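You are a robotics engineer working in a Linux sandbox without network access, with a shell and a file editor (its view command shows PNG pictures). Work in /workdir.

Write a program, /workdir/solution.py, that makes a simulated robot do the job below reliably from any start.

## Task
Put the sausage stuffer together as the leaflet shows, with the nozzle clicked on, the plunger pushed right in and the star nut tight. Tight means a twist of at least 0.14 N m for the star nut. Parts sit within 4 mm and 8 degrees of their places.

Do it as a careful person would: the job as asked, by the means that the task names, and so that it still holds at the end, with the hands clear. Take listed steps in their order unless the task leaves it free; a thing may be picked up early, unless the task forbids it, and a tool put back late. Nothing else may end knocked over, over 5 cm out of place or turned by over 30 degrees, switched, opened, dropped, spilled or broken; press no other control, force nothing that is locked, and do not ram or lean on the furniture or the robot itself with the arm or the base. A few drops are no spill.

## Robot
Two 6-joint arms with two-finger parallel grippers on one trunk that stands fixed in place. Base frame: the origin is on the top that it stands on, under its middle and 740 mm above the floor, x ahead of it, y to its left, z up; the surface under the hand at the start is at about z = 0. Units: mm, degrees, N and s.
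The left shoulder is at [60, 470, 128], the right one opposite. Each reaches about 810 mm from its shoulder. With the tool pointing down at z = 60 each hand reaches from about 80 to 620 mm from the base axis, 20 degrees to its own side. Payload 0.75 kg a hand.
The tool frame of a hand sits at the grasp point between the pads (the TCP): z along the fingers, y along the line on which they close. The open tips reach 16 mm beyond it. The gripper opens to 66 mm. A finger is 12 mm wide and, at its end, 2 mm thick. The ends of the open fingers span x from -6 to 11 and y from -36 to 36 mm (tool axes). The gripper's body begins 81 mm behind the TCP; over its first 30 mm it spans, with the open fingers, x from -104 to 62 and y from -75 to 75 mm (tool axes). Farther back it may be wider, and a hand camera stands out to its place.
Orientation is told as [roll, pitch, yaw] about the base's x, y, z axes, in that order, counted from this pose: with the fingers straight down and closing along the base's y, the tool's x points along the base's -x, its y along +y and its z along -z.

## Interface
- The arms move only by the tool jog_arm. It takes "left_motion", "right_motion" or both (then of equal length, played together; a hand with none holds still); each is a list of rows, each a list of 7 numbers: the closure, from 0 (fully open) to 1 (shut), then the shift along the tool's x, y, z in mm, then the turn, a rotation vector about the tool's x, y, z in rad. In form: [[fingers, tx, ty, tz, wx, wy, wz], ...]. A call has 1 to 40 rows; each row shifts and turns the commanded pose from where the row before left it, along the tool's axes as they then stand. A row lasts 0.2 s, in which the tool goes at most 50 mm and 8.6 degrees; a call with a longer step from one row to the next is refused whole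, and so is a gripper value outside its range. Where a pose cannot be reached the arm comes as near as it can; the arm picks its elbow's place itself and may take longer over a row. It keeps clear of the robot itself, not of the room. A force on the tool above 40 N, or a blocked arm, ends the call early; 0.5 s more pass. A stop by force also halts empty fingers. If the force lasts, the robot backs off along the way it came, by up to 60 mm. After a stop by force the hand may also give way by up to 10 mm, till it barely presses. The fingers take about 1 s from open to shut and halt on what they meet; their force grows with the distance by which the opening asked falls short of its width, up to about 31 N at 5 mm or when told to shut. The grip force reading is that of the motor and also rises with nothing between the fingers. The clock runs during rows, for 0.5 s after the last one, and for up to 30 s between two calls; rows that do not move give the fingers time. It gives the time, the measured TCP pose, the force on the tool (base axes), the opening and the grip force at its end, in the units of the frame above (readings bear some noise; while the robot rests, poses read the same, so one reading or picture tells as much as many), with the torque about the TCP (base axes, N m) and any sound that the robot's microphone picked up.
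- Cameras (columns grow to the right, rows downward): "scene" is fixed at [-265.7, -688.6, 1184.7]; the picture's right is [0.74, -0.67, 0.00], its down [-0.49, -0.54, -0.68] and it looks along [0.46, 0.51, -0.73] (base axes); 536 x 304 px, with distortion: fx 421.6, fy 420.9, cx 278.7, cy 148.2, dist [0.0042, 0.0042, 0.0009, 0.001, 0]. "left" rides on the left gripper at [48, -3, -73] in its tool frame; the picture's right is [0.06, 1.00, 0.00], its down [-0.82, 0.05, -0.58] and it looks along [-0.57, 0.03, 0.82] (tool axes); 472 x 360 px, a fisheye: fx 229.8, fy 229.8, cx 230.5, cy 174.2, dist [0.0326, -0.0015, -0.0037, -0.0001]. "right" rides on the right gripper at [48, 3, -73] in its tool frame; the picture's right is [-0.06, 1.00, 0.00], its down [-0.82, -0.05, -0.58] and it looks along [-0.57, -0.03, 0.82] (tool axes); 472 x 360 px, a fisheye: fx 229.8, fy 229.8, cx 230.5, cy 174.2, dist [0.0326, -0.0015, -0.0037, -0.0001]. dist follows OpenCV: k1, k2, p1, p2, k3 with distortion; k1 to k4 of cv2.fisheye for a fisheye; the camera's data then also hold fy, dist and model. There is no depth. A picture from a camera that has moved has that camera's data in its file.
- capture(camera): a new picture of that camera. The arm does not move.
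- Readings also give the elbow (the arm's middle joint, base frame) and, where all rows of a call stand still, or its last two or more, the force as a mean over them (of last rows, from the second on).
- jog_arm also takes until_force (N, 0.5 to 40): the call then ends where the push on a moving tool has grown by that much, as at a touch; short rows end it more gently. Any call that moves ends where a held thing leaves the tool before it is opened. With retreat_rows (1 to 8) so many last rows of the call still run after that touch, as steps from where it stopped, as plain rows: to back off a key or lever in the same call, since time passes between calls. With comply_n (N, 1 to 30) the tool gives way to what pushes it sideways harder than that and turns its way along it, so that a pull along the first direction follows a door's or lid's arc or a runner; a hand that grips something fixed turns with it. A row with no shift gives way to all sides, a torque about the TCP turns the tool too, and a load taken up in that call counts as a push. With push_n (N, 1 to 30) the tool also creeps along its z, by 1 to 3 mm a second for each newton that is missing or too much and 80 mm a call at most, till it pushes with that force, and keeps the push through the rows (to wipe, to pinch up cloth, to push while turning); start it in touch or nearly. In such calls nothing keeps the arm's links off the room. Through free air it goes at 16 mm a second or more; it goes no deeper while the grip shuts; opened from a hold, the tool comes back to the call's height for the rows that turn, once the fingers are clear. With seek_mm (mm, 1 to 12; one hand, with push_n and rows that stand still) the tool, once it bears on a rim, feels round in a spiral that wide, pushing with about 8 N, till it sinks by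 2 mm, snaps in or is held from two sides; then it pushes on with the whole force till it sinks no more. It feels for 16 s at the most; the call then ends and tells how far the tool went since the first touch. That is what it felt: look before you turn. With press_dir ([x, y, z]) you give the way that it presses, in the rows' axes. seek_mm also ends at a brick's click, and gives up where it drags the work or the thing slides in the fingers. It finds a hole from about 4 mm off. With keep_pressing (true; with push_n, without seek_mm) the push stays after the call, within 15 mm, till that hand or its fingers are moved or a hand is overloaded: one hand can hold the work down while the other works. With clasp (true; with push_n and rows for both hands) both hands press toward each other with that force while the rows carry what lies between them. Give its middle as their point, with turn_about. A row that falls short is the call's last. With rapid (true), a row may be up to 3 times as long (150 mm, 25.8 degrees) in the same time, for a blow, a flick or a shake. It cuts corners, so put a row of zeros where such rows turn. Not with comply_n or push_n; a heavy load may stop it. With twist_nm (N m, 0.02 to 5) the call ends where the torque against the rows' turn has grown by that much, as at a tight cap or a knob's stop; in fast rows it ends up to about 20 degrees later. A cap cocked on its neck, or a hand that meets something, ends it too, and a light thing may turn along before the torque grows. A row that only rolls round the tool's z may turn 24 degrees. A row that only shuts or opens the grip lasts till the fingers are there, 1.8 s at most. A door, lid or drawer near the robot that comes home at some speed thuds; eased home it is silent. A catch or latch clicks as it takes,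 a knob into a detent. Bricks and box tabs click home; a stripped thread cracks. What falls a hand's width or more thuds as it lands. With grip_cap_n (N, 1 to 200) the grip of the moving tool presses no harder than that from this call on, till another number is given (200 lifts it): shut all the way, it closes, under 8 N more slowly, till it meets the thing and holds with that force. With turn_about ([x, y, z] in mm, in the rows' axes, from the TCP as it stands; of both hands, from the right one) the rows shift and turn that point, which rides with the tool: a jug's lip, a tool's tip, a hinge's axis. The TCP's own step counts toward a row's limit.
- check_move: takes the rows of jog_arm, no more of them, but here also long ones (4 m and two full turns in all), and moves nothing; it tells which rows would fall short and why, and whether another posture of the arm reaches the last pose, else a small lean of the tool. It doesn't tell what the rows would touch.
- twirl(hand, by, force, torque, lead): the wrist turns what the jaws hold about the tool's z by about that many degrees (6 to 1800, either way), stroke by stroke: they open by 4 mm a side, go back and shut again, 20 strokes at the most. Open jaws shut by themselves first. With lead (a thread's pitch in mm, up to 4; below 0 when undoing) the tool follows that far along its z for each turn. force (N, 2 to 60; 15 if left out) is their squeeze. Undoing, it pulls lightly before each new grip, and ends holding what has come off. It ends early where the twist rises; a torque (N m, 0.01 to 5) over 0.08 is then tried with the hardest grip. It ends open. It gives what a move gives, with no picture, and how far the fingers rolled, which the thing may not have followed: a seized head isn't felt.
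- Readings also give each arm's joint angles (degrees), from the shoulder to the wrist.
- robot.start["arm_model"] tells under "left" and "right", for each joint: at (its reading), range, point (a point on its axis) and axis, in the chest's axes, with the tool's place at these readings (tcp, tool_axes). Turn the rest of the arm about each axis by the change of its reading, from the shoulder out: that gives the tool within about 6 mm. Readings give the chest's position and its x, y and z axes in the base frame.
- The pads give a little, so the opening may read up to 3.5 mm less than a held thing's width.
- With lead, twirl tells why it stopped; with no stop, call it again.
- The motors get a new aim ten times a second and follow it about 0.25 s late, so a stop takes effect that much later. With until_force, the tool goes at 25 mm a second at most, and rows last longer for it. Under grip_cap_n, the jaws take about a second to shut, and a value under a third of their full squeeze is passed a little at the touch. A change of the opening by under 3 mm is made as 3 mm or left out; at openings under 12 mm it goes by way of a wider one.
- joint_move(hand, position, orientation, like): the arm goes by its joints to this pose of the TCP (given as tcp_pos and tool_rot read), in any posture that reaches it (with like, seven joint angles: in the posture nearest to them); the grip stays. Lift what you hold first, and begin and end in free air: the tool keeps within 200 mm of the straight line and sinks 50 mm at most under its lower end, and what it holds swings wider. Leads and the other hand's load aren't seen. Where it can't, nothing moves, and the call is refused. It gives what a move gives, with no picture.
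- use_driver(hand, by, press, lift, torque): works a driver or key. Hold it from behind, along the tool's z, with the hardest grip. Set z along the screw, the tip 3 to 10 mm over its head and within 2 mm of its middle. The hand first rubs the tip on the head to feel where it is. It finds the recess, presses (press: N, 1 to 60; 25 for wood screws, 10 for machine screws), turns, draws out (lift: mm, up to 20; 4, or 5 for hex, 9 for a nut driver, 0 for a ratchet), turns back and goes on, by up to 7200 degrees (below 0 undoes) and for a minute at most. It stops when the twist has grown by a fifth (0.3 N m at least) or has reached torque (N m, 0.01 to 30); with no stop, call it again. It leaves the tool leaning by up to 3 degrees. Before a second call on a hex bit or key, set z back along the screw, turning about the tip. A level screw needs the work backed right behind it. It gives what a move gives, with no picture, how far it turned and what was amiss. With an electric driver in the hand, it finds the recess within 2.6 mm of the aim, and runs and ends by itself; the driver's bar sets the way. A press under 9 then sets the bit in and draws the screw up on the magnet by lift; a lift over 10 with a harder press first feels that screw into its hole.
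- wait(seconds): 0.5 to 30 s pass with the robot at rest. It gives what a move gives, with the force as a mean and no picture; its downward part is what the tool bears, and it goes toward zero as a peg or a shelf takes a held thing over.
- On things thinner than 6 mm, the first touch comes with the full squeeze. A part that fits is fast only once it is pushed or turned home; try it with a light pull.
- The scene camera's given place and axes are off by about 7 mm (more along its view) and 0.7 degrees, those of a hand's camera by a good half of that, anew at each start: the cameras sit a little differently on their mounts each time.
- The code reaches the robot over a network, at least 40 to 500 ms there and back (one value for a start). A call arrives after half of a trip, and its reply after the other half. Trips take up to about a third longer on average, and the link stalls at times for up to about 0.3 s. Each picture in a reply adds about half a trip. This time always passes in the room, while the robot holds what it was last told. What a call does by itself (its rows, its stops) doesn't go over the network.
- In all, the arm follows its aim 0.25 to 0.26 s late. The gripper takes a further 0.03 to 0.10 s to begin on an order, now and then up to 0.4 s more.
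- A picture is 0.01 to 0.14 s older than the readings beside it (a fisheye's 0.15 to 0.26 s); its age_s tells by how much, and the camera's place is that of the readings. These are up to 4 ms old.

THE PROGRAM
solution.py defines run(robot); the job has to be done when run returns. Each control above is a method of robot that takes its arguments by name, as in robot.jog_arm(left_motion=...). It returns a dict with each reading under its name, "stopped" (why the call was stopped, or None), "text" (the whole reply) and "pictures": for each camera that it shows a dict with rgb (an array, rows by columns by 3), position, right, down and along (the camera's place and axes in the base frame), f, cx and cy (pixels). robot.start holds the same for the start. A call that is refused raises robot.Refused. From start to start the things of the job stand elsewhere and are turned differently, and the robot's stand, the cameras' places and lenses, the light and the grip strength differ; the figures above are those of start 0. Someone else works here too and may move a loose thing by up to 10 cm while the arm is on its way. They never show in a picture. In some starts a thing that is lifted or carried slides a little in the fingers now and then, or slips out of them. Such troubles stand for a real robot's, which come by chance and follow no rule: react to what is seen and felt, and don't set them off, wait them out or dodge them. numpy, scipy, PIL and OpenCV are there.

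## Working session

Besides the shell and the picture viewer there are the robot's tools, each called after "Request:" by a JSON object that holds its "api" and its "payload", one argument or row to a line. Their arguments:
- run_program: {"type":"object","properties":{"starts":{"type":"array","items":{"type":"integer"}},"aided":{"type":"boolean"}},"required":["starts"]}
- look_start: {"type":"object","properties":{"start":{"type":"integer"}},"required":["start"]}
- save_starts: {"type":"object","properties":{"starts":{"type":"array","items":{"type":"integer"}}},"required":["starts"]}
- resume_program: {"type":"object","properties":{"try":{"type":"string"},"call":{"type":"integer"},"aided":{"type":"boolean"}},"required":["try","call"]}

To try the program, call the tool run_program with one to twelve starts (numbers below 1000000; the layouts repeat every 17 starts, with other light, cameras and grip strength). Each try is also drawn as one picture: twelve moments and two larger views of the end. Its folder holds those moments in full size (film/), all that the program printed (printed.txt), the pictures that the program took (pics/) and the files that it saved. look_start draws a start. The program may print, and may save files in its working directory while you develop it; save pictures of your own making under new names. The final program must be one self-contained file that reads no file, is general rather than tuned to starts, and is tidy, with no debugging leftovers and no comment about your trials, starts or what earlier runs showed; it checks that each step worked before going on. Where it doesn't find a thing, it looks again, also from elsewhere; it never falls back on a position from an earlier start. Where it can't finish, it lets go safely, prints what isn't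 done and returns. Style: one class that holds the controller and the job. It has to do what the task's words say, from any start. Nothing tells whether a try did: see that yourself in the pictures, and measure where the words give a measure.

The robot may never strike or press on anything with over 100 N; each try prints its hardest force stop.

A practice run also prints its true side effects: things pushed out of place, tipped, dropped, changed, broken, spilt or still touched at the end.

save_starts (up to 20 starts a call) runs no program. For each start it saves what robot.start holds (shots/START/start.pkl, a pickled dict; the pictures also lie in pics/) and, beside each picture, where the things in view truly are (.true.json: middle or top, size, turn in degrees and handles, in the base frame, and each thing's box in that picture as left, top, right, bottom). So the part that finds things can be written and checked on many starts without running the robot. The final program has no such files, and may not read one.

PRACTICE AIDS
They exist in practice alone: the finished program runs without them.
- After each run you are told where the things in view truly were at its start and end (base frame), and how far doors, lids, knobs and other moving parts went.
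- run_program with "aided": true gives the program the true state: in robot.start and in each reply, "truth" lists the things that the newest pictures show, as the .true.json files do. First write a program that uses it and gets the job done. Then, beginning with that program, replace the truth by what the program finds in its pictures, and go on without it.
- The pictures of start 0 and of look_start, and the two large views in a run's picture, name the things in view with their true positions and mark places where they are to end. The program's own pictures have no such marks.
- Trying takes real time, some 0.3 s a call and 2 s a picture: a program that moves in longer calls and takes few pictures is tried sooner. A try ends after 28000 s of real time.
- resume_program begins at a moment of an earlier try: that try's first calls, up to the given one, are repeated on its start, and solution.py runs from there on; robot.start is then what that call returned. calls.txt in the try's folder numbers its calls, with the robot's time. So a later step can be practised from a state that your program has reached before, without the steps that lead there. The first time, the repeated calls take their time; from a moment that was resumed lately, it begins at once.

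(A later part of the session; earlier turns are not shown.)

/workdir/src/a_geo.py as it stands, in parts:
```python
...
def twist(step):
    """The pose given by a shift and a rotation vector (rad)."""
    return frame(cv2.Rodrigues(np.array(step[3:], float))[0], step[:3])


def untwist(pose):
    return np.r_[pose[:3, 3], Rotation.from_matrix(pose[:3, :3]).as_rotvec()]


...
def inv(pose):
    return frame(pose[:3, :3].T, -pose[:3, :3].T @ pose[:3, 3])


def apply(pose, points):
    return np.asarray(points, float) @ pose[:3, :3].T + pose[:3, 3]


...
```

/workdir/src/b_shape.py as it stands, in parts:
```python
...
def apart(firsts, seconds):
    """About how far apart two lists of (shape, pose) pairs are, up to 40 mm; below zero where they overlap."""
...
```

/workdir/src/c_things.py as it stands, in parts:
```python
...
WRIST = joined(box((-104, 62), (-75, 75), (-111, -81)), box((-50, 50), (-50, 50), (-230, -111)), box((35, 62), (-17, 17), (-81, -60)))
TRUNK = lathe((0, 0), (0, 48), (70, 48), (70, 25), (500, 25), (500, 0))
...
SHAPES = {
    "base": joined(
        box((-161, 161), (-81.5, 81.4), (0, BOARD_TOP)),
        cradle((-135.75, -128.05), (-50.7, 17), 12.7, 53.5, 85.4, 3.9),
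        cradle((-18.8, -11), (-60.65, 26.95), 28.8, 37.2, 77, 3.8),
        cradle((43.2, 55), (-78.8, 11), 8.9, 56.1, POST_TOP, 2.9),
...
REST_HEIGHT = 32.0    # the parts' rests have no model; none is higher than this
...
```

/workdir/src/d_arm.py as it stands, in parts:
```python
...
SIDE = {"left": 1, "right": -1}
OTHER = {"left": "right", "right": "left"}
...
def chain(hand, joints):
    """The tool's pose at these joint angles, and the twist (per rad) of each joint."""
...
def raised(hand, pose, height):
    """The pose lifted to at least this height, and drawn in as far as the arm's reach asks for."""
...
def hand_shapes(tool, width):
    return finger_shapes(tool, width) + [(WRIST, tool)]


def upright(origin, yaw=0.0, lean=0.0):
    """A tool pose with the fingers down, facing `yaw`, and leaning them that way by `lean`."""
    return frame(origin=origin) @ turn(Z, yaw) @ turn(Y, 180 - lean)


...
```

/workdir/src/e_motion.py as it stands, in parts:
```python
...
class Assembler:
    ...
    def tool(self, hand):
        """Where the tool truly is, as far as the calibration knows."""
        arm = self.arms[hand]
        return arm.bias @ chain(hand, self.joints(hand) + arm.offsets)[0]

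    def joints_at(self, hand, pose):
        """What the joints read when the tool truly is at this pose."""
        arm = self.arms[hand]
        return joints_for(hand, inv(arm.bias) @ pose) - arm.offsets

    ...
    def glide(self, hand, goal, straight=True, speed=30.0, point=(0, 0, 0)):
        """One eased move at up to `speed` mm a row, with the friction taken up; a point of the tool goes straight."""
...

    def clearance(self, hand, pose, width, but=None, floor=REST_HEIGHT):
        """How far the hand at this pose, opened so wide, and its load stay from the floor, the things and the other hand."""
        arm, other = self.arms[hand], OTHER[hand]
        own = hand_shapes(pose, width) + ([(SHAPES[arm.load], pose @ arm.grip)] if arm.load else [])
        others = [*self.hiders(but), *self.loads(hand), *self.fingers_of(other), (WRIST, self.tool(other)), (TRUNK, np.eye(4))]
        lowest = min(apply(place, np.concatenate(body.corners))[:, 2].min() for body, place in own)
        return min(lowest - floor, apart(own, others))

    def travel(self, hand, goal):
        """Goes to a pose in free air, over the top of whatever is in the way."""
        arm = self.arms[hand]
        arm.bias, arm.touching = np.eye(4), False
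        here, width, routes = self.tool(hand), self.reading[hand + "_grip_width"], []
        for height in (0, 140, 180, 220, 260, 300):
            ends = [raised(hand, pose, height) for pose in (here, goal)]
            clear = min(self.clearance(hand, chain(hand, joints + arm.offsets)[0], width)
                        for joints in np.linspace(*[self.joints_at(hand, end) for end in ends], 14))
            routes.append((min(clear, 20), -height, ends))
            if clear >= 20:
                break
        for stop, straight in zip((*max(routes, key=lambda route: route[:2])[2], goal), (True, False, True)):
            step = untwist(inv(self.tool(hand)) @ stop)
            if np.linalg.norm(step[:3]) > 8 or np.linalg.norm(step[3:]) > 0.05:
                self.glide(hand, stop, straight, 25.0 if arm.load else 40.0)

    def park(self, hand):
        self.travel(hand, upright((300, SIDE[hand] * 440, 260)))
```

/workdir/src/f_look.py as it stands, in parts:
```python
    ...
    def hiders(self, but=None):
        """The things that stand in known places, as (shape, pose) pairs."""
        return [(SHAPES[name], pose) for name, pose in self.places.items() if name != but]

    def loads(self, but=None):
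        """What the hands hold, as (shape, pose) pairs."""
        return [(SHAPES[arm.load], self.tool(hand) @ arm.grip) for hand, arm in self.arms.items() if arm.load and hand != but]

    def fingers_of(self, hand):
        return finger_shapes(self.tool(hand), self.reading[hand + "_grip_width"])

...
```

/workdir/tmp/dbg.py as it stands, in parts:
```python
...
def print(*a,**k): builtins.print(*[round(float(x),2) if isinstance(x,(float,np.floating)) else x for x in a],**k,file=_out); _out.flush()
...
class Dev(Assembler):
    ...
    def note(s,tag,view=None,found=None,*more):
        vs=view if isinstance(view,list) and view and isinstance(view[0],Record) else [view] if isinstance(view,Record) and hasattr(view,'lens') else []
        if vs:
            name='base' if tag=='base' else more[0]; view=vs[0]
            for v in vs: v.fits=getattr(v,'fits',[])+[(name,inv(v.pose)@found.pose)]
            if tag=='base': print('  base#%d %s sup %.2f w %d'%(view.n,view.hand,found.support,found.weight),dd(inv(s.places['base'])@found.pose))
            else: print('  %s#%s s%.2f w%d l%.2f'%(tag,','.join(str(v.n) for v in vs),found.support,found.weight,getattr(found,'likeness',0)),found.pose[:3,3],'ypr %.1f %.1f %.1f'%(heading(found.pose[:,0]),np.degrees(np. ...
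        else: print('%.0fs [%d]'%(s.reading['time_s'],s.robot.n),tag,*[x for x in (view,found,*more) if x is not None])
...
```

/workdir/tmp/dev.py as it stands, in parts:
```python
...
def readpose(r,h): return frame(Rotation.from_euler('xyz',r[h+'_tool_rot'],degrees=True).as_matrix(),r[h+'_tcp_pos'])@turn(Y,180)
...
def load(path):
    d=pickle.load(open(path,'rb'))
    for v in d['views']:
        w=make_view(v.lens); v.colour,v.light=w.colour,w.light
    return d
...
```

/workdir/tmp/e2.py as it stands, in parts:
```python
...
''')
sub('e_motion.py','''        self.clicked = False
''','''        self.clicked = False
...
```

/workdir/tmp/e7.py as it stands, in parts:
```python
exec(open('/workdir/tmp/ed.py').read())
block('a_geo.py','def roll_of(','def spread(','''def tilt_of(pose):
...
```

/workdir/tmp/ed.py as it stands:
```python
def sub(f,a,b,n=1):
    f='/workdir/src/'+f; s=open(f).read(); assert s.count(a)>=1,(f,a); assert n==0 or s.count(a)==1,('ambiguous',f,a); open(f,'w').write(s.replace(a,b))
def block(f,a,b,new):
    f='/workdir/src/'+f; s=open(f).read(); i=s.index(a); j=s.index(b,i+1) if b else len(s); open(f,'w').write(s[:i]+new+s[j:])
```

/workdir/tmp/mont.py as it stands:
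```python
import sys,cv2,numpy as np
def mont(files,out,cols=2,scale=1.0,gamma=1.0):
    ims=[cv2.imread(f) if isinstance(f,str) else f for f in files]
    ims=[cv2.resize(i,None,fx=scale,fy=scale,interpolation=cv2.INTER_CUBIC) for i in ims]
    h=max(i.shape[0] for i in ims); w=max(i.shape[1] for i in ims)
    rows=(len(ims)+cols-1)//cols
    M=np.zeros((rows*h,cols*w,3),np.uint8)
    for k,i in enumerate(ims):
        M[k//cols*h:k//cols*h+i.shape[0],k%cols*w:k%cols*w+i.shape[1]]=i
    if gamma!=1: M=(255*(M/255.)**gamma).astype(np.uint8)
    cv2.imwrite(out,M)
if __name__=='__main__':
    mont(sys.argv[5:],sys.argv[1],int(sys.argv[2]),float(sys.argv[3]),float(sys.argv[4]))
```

View /workdir/tmp/a.png

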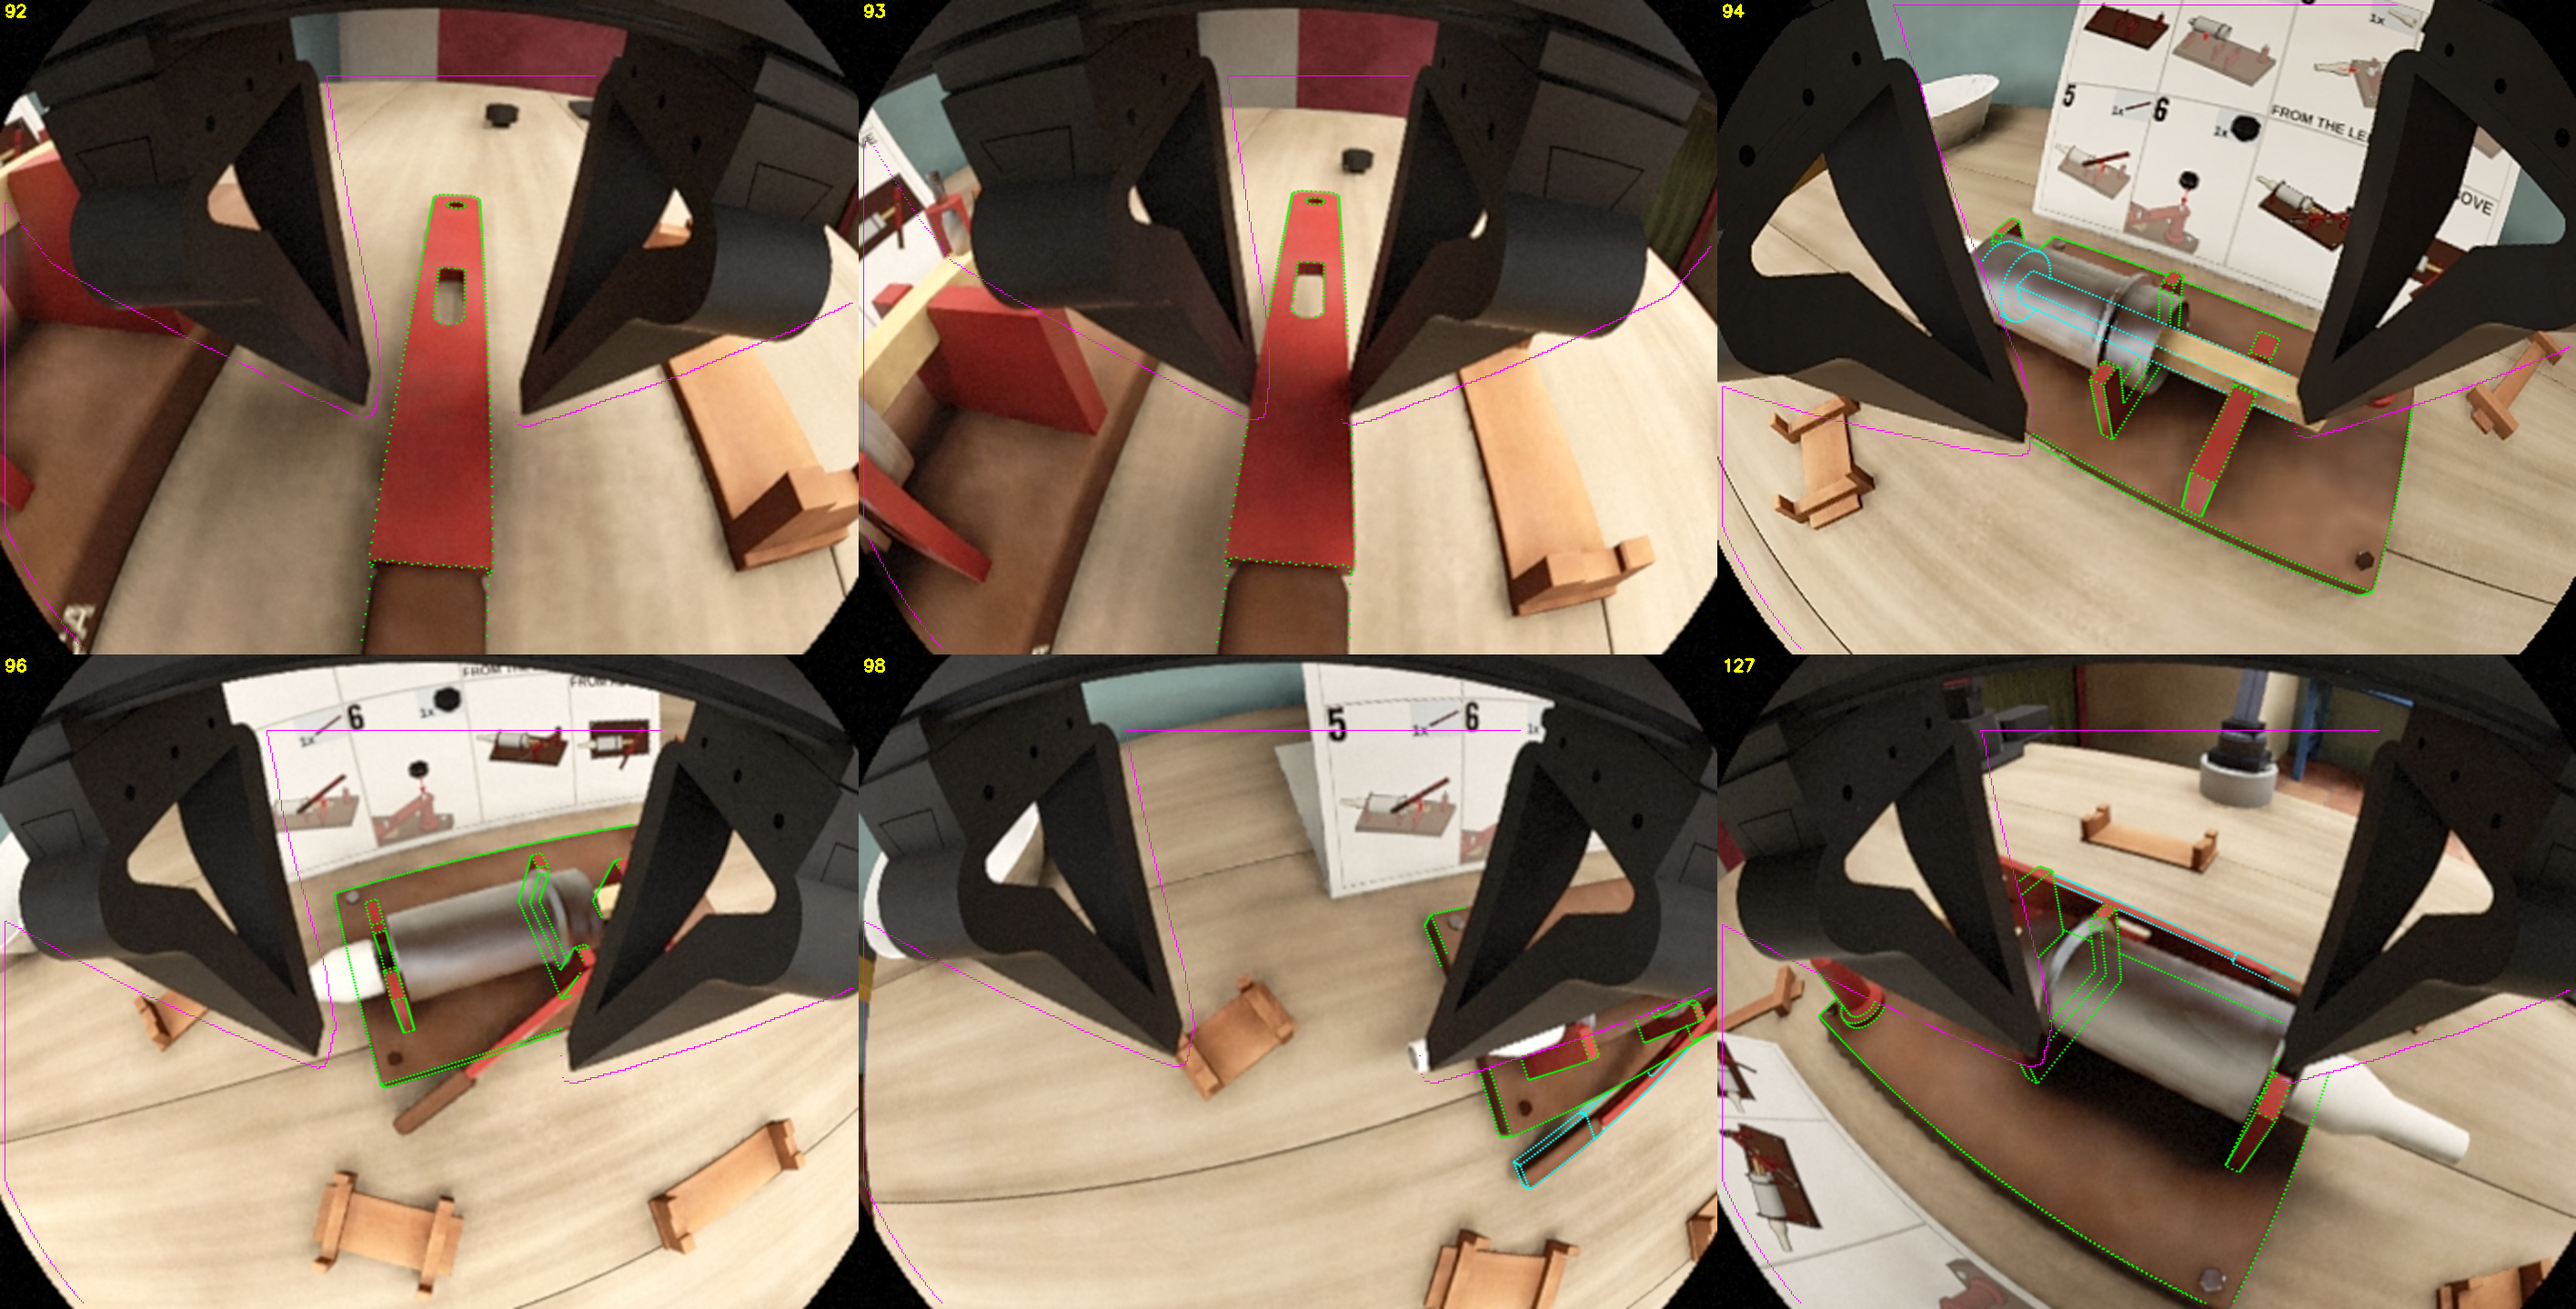

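```bash
cd /workdir && python3 - <<'E'
exec(open('tmp/dev.py').read())
L=pickle.load(open('runs/051_start62/log.pkl','rb'))
for n,k,a,r in L['calls']:
    if k!='capture' and (486<=n<=492 or 533<=n<=550):
        rows=a.get('left_motion') or a.get('right_motion') or []
        print(n,k,list(a)[:1],len(rows),r['time_s'],r['left_tcp_pos'],r['left_tool_rot'],r['left_grip_width'],r['left_finger_force'],r['left_force'],r['stopped'] and 'STOP')
E
```

```text
486 jog_arm ['left_motion'] 1 707.8 [275.9, -12.3, 23.0] [3.6, -17.7, -94.4] 40.0 0.1 [-0.9, -1.6, 1.2] None
487 jog_arm ['left_motion'] 1 708.6 [275.9, -12.2, 22.8] [3.6, -17.7, -94.4] 40.0 0.1 [-0.2, -0.1, 2.0] None
488 jog_arm ['left_motion'] 1 709.3 [275.4, -11.2, 21.4] [3.5, -17.5, -94.3] 40.0 0.1 [0.6, -0.9, 1.6] None
489 jog_arm ['left_motion'] 1 710.1 [275.4, -11.1, 21.2] [3.5, -17.5, -94.3] 40.0 0.1 [1.1, -1.4, 2.3] None
490 jog_arm ['left_motion'] 3 711.7 [274.6, -11.4, 20.2] [3.5, -17.6, -94.3] 23.5 26.4 [1.6, -1.4, 3.7] None
491 jog_arm ['left_motion'] 7 714.1 [275.7, -10.7, 73.7] [3.2, -16.6, -93.8] 0.0 20.5 [0.9, -3.2, 1.0] STOP
492 jog_arm ['left_motion'] 3 715.8 [276.0, -11.1, 73.7] [3.4, -16.8, -93.8] 40.0 0.1 [1.2, -2.7, 1.3] None
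533 jog_arm ['left_motion'] 1 785.4 [285.9, -3.3, 21.0] [1.9, -12.6, -92.2] 40.0 0.0 [-0.3, 0.0, 1.4] None
534 jog_arm ['left_motion'] 1 786.1 [285.8, -3.2, 20.9] [1.9, -12.6, -92.2] 40.0 0.0 [-0.3, 0.3, 1.3] None
535 jog_arm ['left_motion'] 3 787.7 [285.7, -3.3, 20.8] [1.9, -12.5, -92.2] 23.5 26.0 [1.2, -1.0, 3.2] None
536 jog_arm ['left_motion'] 7 789.6 [286.2, -1.2, 71.6] [1.6, -11.6, -91.7] 23.5 25.6 [0.9, -1.5, -5.1] None
537 wait ['seconds'] 0 790.7 [286.2, -1.4, 72.1] [1.6, -11.6, -91.7] 23.5 25.8 [1.0, -2.0, -6.0] None
539 jog_arm ['left_motion'] 5 792.7 [286.8, -0.7, 139.0] [1.5, -11.4, -91.2] 23.5 26.2 [1.0, -0.9, -4.4] None
540 jog_arm ['left_motion'] 38 800.9 [298.4, 449.4, 261.5] [0.6, -0.6, -1.9] 23.5 26.3 [4.2, -0.1, 0.2] None
541 jog_arm ['right_motion'] 24 806.3 [297.7, 449.4, 260.8] [0.6, -0.5, -1.8] 23.5 26.1 [3.0, 0.5, -0.7] None
542 wait ['seconds'] 0 807.4 [297.6, 449.4, 260.8] [0.6, -0.5, -1.8] 23.5 26.3 [2.8, 0.1, -0.6] None
544 jog_arm ['right_motion'] 10 810.5 [297.3, 449.5, 260.7] [0.6, -0.4, -1.8] 23.5 25.8 [2.6, -0.7, -1.1] None
545 jog_arm ['right_motion'] 1 811.2 [297.2, 449.5, 260.7] [0.6, -0.4, -1.8] 23.5 25.9 [2.5, 0.3, -0.1] None
546 wait ['seconds'] 0 812.3 [297.2, 449.7, 261.0] [0.6, -0.4, -1.8] 23.5 26.1 [2.5, -0.4, -1.1] None
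548 jog_arm ['left_motion'] 3 814.5 [293.2, 450.4, 300.8] [0.5, -0.5, -1.5] 23.5 26.1 [-3.1, -0.2, -5.0] None
549 jog_arm ['left_motion'] 34 820.4 [399.2, 140.6, 323.7] [3.5, -11.8, -29.9] 0.0 20.5 [-5.1, 5.5, -5.7] STOP
550 jog_arm ['left_motion'] 3 822.1 [400.2, 139.8, 322.5] [3.4, -12.0, -29.9] 40.0 0.0 [3.7, -3.5, 3.5] None
```

```bash
cd /workdir && python3 - <<'E'
exec(open('tmp/dev.py').read())
L=pickle.load(open('runs/051_start62/log.pkl','rb'))
C={n:(k,a,r) for n,k,a,r in L['calls']}
r=C[548][2]; print(r['right_tcp_pos'],r['right_tool_rot'],r['right_elbow'],r['left_elbow'])
R=readpose(r,'right'); T=readpose(r,'left')
grip=L['views'][94].arms['left'].grip
for i,row in enumerate(C[549][1]['left_motion']):
    T=T@twist(np.array(row[1:]))
    P=T@grip
    print(i+1,T[:3,3].round(),apply(P,(-124,0,0)).round(),apply(P,(124,0,0)).round(),'d',round(apart([(SHAPES['lever'],P)],hand_shapes(R,66)),1), round(apart(hand_shapes(T,24),hand_shapes(R,66)),1),'leaf',round(apart([(SHAPES['lever'],P)],[(SHAPES['leaflet'],L['places']['leaflet'])]),1), np.linalg.norm(row[1:4]).round(1))
E
grep -n "" runs/050_start62/calls.txt | awk '{t=$2; if (t-p>5.5) print $0, t-p; p=t}' | sed -n '40,200p' | tr '\n' ';' | cut -c1-100
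```

```text
[392.5, -35.6, 180.9] [-1.9, -4.7, 76.9] [203.0, -284.0, 323.9] [2.0, 475.1, 428.1]
1 [294. 450. 301.] [424. 448. 253.] [184. 453. 314.] d 40.0 40.0 leaf 40.0 0.8
2 [296. 448. 302.] [426. 446. 254.] [185. 452. 315.] d 40.0 40.0 leaf 40.0 2.5
3 [299. 446. 303.] [429. 443. 256.] [189. 450. 316.] d 40.0 40.0 leaf 40.0 4.2
4 [303. 442. 305.] [433. 438. 258.] [193. 448. 317.] d 40.0 40.0 leaf 40.0 5.9
5 [309. 438. 307.] [439. 432. 261.] [198. 445. 319.] d 40.0 40.0 leaf 40.0 7.5
6 [315. 432. 310.] [446. 424. 264.] [205. 440. 321.] d 40.0 40.0 leaf 40.0 9.1
7 [322. 425. 313.] [453. 415. 268.] [212. 435. 323.] d 40.0 40.0 leaf 40.0 10.6
8 [330. 416. 316.] [461. 404. 272.] [220. 428. 326.] d 40.0 40.0 leaf 40.0 12.1
9 [339. 406. 319.] [470. 391. 276.] [229. 421. 328.] d 40.0 40.0 leaf 40.0 13.5
10 [348. 395. 322.] [479. 377. 280.] [238. 412. 330.] d 40.0 40.0 leaf 40.0 14.8
11 [357. 382. 325.] [487. 361. 284.] [247. 401. 331.] d 40.0 40.0 leaf 40.0 16.1
12 [365. 367. 327.] [496. 343. 288.] [257. 389. 333.] d 40.0 40.0 leaf 40.0 17.2
13 [374. 351. 330.] [504. 323. 292.] [266. 376. 334.] d 40.0 40.0 leaf 40.0 18.3
14 [381. 333. 331.] [511. 302. 295.] [274. 361. 334.] d 40.0 40.0 leaf 40.0 19.2
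15 [388. 315. 333.] [518. 279. 298.] [282. 346. 334.] d 40.0 40.0 leaf 40.0 20.0
16 [394. 295. 333.] [523. 256. 300.] [288. 329. 334.] d 40.0 40.0 leaf 40.0 20.7
17 [398. 274. 333.] [527. 231. 302.] [294. 311. 332.] d 40.0 40.0 leaf 40.0 21.2
18 [402. 253. 333.] [529. 206. 303.] [298. 293. 331.] d 40.0 40.0 leaf 40.0 21.5
19 [403. 231. 332.] [529. 181. 304.] [301. 274. 328.] d 40.0 40.0 leaf 40.0 21.6
20 [404. 210. 330.] [529. 156. 304.] [303. 256. 325.] d 40.0 40.0 leaf 40.0 21.6
21 [403. 189. 328.] [526. 131. 304.] [303. 237. 322.] d 40.0 40.0 leaf 40.0 21.3
22 [400. 168. 326.] [523. 107. 303.] [302. 219. 318.] d 40.0 40.0 leaf 40.0 20.8
23 [397. 148. 323.] [518.  84. 302.] [300. 202. 315.] d 39.9 40.0 leaf 40.0 20.1
24 [392. 130. 320.] [512.  63. 300.] [297. 186. 311.] d 17.8 23.7 leaf 40.0 19.3
25 [387. 113. 317.] [506.  43. 299.] [293. 171. 307.] d 1.2 8.7 leaf 40.0 18.1
26 [382.  97. 314.] [499.  25. 297.] [289. 157. 303.] d -7.2 -2.7 leaf 40.0 16.8
27 [376.  83. 312.] [492.   8. 295.] [285. 144. 299.] d -7.9 -9.7 leaf 40.0 15.3
28 [371.  71. 309.] [486.  -6. 293.] [280. 134. 295.] d -9.3 -14.8 leaf 40.0 13.7
29 [366.  60. 306.] [479. -18. 291.] [276. 124. 292.] d -10.1 -14.8 leaf 40.0 11.9
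30 [361.  52. 304.] [474. -28. 290.] [273. 117. 289.] d -11.0 -15.0 leaf 40.0 9.9
31 [358.  45. 302.] [470. -35. 289.] [270. 111. 287.] d -12.1 -14.9 leaf 40.0 7.8
32 [355.  40. 301.] [466. -41. 288.] [267. 107. 286.] d -13.0 -14.9 leaf 40.0 5.6
33 [353.  37. 300.] [464. -44. 287.] [266. 104. 285.] d -13.6 -14.7 leaf 40.0 3.4
34 [353.  37. 300.] [464. -45. 287.] [265. 103. 284.] d -13.8 -14.9 leaf 40.0 1.1
706:706 1174.4 s jog_arm 5.6;709:709 1181.8 s jog_arm 6.3;715:715 1194.7 s jog_arm 6.1;722:722 1211.
```

```bash
cd /workdir && cat tmp/pv.py; python3 tmp/pv.py -c 6 -s 0.7 050_start63 590 1060 1; awk '$4=="capture"{printf "%s@%s ",$1,$2}' runs/050_start63/calls.txt | tr ' ' '\n' | tail -50 | tr '\n' ' '
```

```text
# usage: pv.py [-c cols] run t0 t1 [step] : montage of the program's pictures taken between these robot times
import sys,glob,cv2,numpy as np,re
a=sys.argv[1:]; cols=4; s=1.0
while a[0][0]=='-':
    if a[0]=='-c': cols=int(a[1])
    if a[0]=='-s': s=float(a[1])
    a=a[2:]
run=f'/workdir/runs/{a[0]}'
caps=[(int(l.split()[0]),float(l.split()[1])) for l in open(run+'/calls.txt') if 'capture' in l]
pics=sorted(glob.glob(run+'/pics/*.png'),key=lambda p:int(re.search(r'/(\d+)_',p.split('pics')[1]).group(1)))
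pics=pics[len(pics)-len(caps):]
if ',' in a[1]: want=[int(x) for x in a[1].split(',') if x]; sel=[(c,p) for c,p in zip(caps,pics) if c[0] in want]
else: sel=[(c,p) for c,p in zip(caps,pics) if float(a[1])<=c[1]<=float(a[2])][::int(a[3]) if len(a)>3 else 1]
ims=[]
for c,p in sel:
    im=cv2.resize(cv2.imread(p),None,fx=s,fy=s,interpolation=cv2.INTER_AREA if s<1 else cv2.INTER_CUBIC); cv2.putText(im,'%d %ds %s'%(c[0],c[1],p.split('_')[-1][0]),(5,18),0,.55,(0,255,255),2); ims.append(im)
while len(ims)%cols: ims.append(ims[0]*0)
cv2.imwrite('/workdir/tmp/a.png',np.vstack([np.hstack(ims[i:i+cols]) for i in range(0,len(ims),cols)])); print(len(sel),len(caps),len(pics))
44 112 112
358@549.5 361@555.2 364@563.0 367@570.2 370@578.7 374@588.7 379@604.0 387@613.1 391@617.5 396@624.2 401@636.6 414@662.5 417@670.5 420@678.1 423@687.4 427@697.4 432@711.9 436@717.1 439@720.5 444@727.3 449@734.9 460@752.2 463@760.5 466@768.0 469@778.3 473@788.4 479@803.5 485@810.6 491@816.9 499@826.7 502@830.9 521@859.0 524@867.3 527@874.5 530@883.7 534@894.1 539@908.1 549@918.9 556@926.1 566@937.6 571@945.2 583@963.8 586@972.5 589@980.6 595@1001.5 600@1008.4 606@1014.7 616@1026.2 623@1048.4 627@1054.6 
```

View /workdir/tmp/a.png

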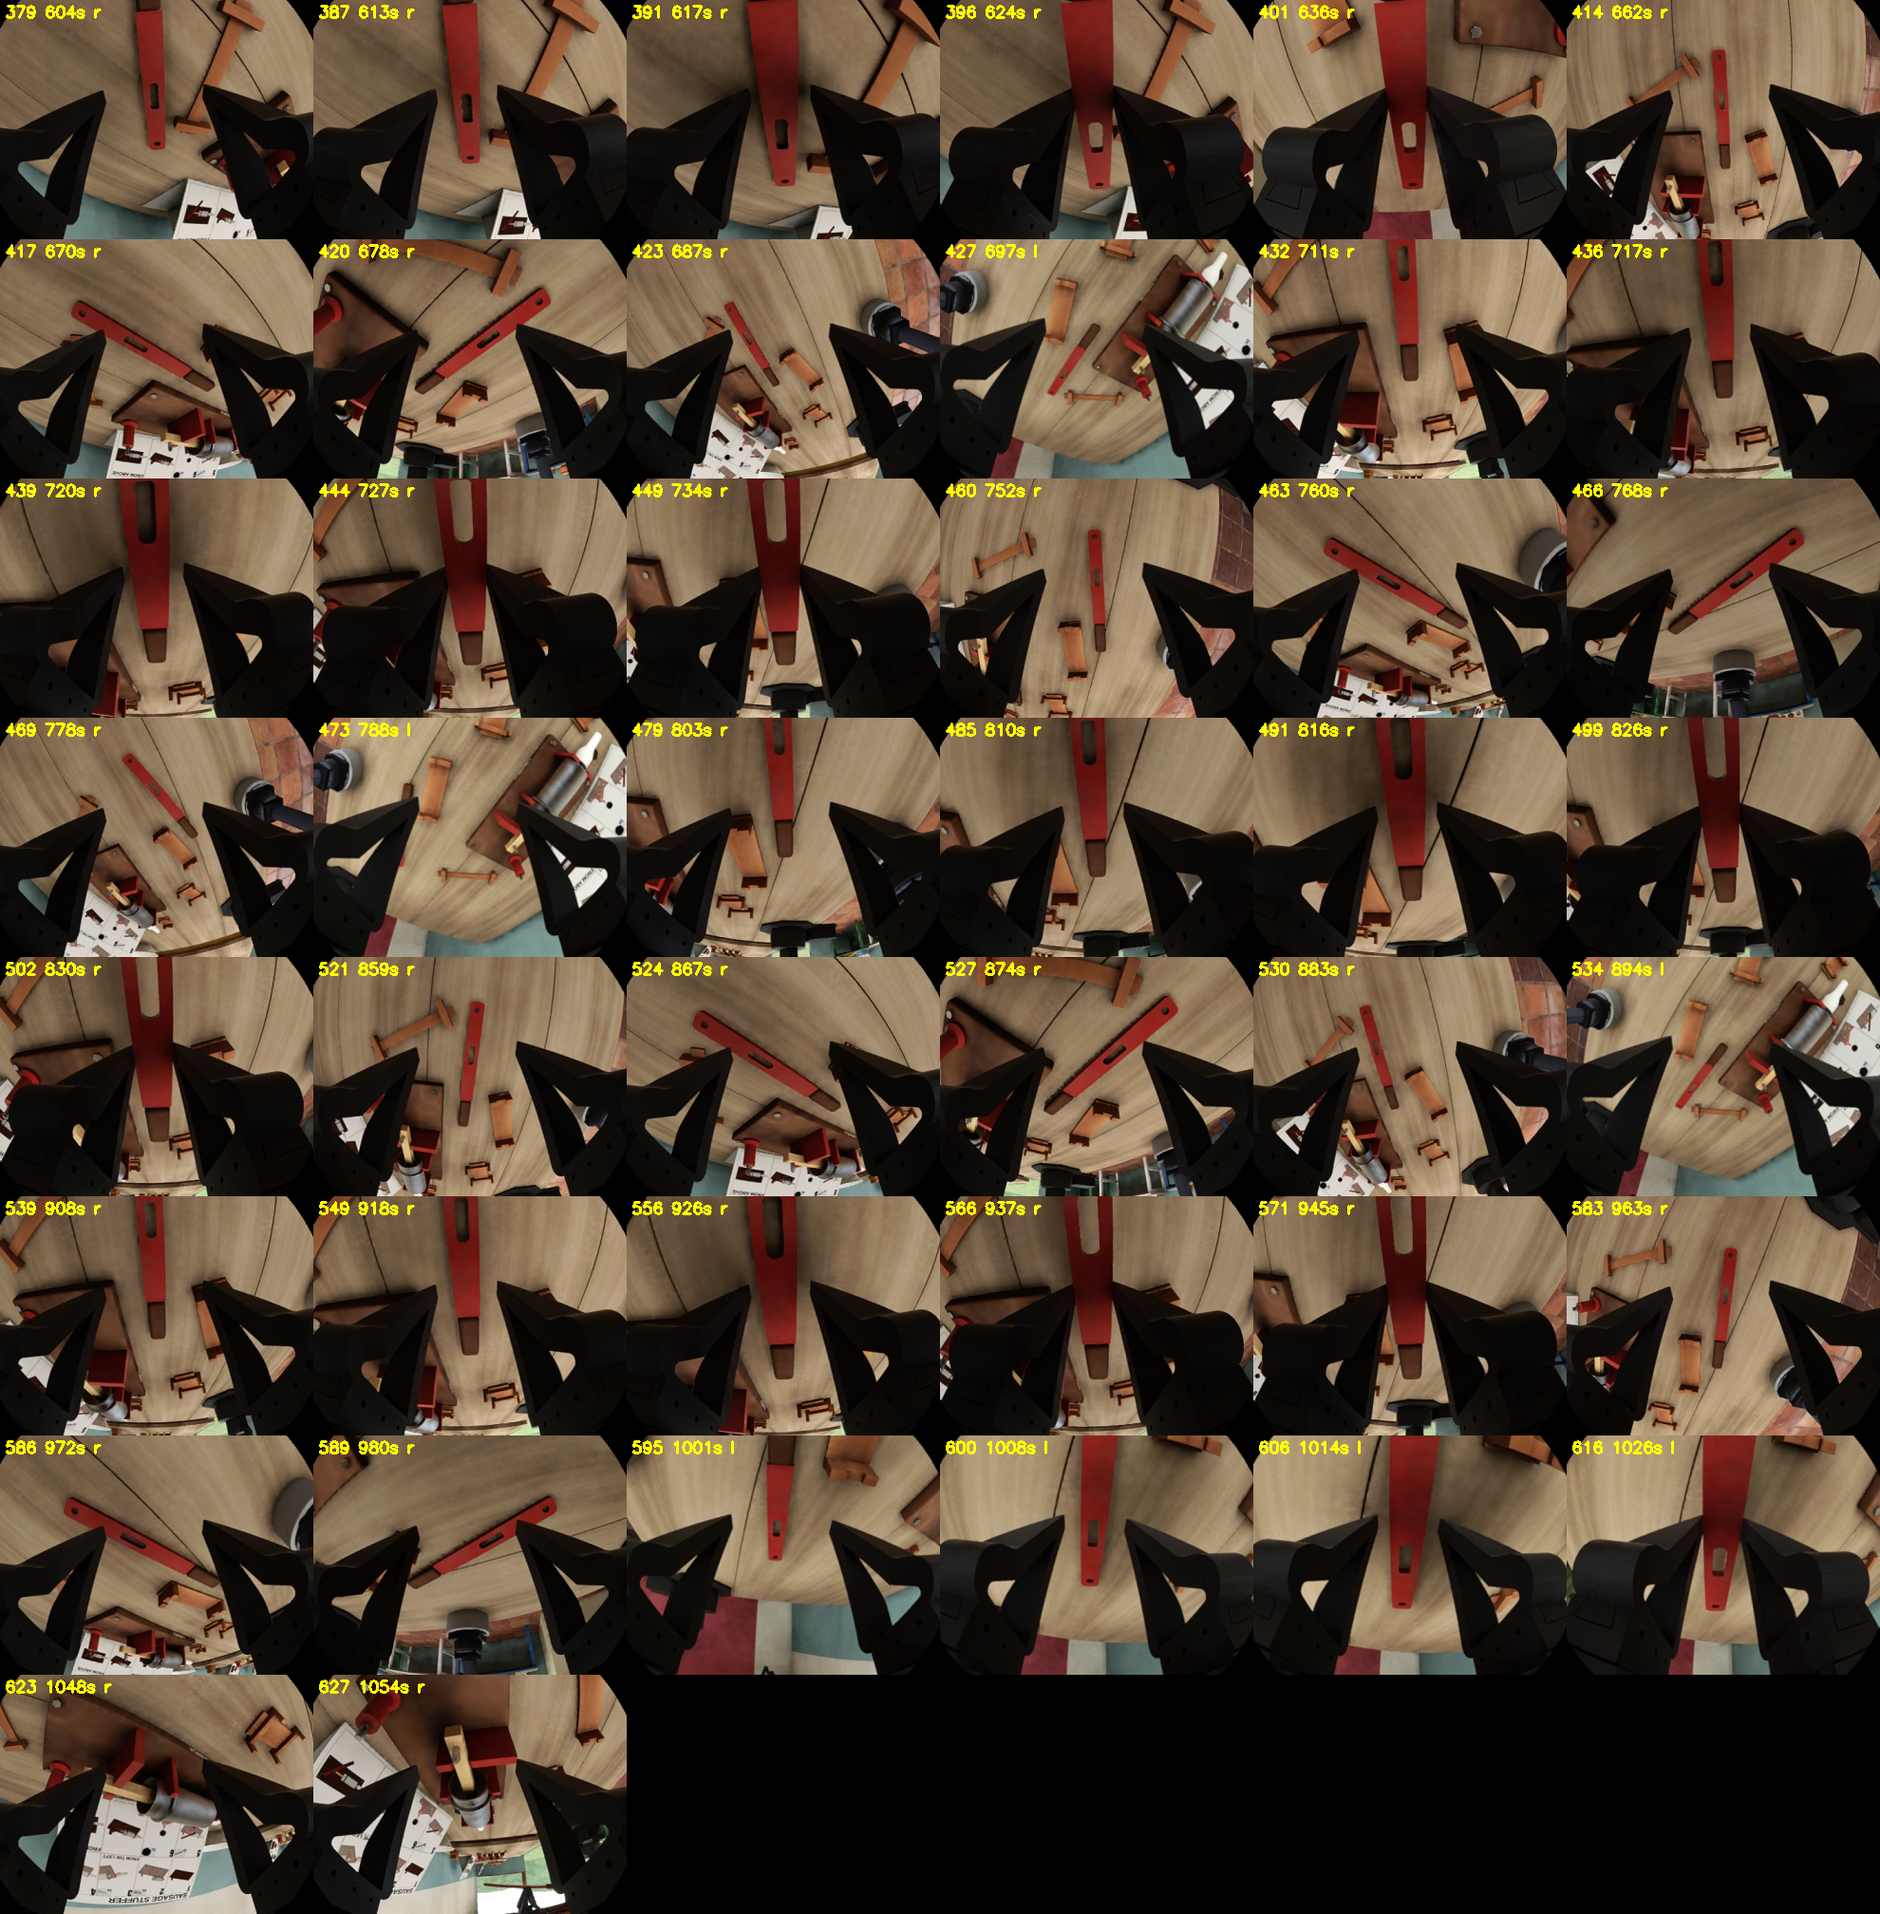

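```bash
cd /workdir && cp -r src tmp/src_old8 && cat tmp/ed.py && python3 - <<'E'
exec(open('tmp/ed.py').read())
block('e_motion.py','    def clearance(self','    def park(self',
'''    def clearance(self, hand, pose, width, but=None, floor=REST_HEIGHT):
        """How far the hand at this pose, opened so wide, and its load stay from the floor, the things and the other hand.

        For a grip on the part `but`, neither that part counts nor the other hand, which will have made way.
        """
        arm, other = self.arms[hand], OTHER[hand]
        own = hand_shapes(pose, width) + ([(SHAPES[arm.load], pose @ arm.grip)] if arm.load else [])
        others = [*self.hiders(but), (TRUNK, np.eye(4))]
        if but is None:
            others += [*self.loads(hand), *self.fingers_of(other), (WRIST, self.tool(other))]
        lowest = min(apply(place, np.concatenate(body.corners))[:, 2].min() for body, place in own)
        return min(lowest - floor, apart(own, others))

    def near(self, hand, pose, mm=8.0):
        step = untwist(inv(self.tool(hand)) @ pose)
        return np.linalg.norm(step[:3]) < mm and np.linalg.norm(step[3:]) < mm / 160

    def cross(self, hand, goal):
        """Goes to a pose in free air, over the top of whatever is in the way."""
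        arm = self.arms[hand]
        arm.bias, arm.touching = np.eye(4), False
        here, width, routes = self.tool(hand), self.reading[hand + "_grip_width"], []
        for height in (0, 140, 180, 220, 260, 300):
            ends = [raised(hand, pose, height) for pose in (here, goal)]
            clear = min(self.clearance(hand, chain(hand, joints + arm.offsets)[0], width)
                        for joints in np.linspace(*[self.joints_at(hand, end) for end in ends], 14))
            routes.append((min(clear, 20), -height, ends))
            if clear >= 20:
                break
        self.note("route", hand, [(int(route[0]), -route[1]) for route in routes])
        for stop, straight in zip((*max(routes, key=lambda route: route[:2])[2], goal), (True, False, True)):
            if not self.near(hand, stop):
                self.glide(hand, stop, straight, 25.0 if arm.load else 40.0)

''')
sub('e_motion.py','''    def park(self, hand):
        self.travel(hand, upright((300, SIDE[hand] * 440, 260)))''','''    def park(self, hand):
        aside = upright((300, SIDE[hand] * 440, 260))
        if not self.near(hand, aside, 30):
            self.cross(hand, aside)

    def make_way(self, hand):
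        """Parks the other hand, unless it is at work with a part."""
        if not self.arms[OTHER[hand]].load:
            self.park(OTHER[hand])

    def travel(self, hand, goal):
        self.make_way(hand)
        self.cross(hand, goal)''')
E
sed -n '/def clearance/,$p' src/e_motion.py | head -70; grep -n "park(" src/*.py
```

```text
def sub(f,a,b,n=1):
    f='/workdir/src/'+f; s=open(f).read(); assert s.count(a)>=1,(f,a); assert n==0 or s.count(a)==1,('ambiguous',f,a); open(f,'w').write(s.replace(a,b))
def block(f,a,b,new):
    f='/workdir/src/'+f; s=open(f).read(); i=s.index(a); j=s.index(b,i+1) if b else len(s); open(f,'w').write(s[:i]+new+s[j:])
    def clearance(self, hand, pose, width, but=None, floor=REST_HEIGHT):
        """How far the hand at this pose, opened so wide, and its load stay from the floor, the things and the other hand.

        For a grip on the part `but`, neither that part counts nor the other hand, which will have made way.
        """
        arm, other = self.arms[hand], OTHER[hand]
        own = hand_shapes(pose, width) + ([(SHAPES[arm.load], pose @ arm.grip)] if arm.load else [])
        others = [*self.hiders(but), (TRUNK, np.eye(4))]
        if but is None:
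            others += [*self.loads(hand), *self.fingers_of(other), (WRIST, self.tool(other))]
        lowest = min(apply(place, np.concatenate(body.corners))[:, 2].min() for body, place in own)
        return min(lowest - floor, apart(own, others))

    def near(self, hand, pose, mm=8.0):
        step = untwist(inv(self.tool(hand)) @ pose)
        return np.linalg.norm(step[:3]) < mm and np.linalg.norm(step[3:]) < mm / 160

    def cross(self, hand, goal):
        """Goes to a pose in free air, over the top of whatever is in the way."""
        arm = self.arms[hand]
        arm.bias, arm.touching = np.eye(4), False
        here, width, routes = self.tool(hand), self.reading[hand + "_grip_width"], []
        for height in (0, 140, 180, 220, 260, 300):
            ends = [raised(hand, pose, height) for pose in (here, goal)]
            clear = min(self.clearance(hand, chain(hand, joints + arm.offsets)[0], width)
                        for joints in np.linspace(*[self.joints_at(hand, end) for end in ends], 14))
            routes.append((min(clear, 20), -height, ends))
            if clear >= 20:
                break
        self.note("route", hand, [(int(route[0]), -route[1]) for route in routes])
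        for stop, straight in zip((*max(routes, key=lambda route: route[:2])[2], goal), (True, False, True)):
            if not self.near(hand, stop):
                self.glide(hand, stop, straight, 25.0 if arm.load else 40.0)

    def park(self, hand):
        aside = upright((300, SIDE[hand] * 440, 260))
        if not self.near(hand, aside, 30):
            self.cross(hand, aside)

    def make_way(self, hand):
        """Parks the other hand, unless it is at work with a part."""
        if not self.arms[OTHER[hand]].load:
            self.park(OTHER[hand])

    def travel(self, hand, goal):
        self.make_way(hand)
        self.cross(hand, goal)
src/e_motion.py:173:    def park(self, hand):
src/e_motion.py:181:            self.park(OTHER[hand])
src/f_look.py:117:            self.park(hand)
src/f_look.py:126:            self.park(hand)
src/f_look.py:135:            self.park(hand)
src/g_hand.py:6:            self.park(OTHER[hand])
src/g_hand.py:31:            self.park(OTHER[hand])
src/g_hand.py:126:        self.park(OTHER[hand])
src/g_hand.py:229:            self.park(OTHER[hand])
src/g_hand.py:339:            self.park(other)
src/g_hand.py:387:                self.park(OTHER[hand])
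src/h_job.py:21:        self.park(OTHER[hand])
src/h_job.py:138:        self.park("left")
src/h_job.py:288:        self.park(OTHER[hand])
src/h_job.py:368:            self.park(hand)
```

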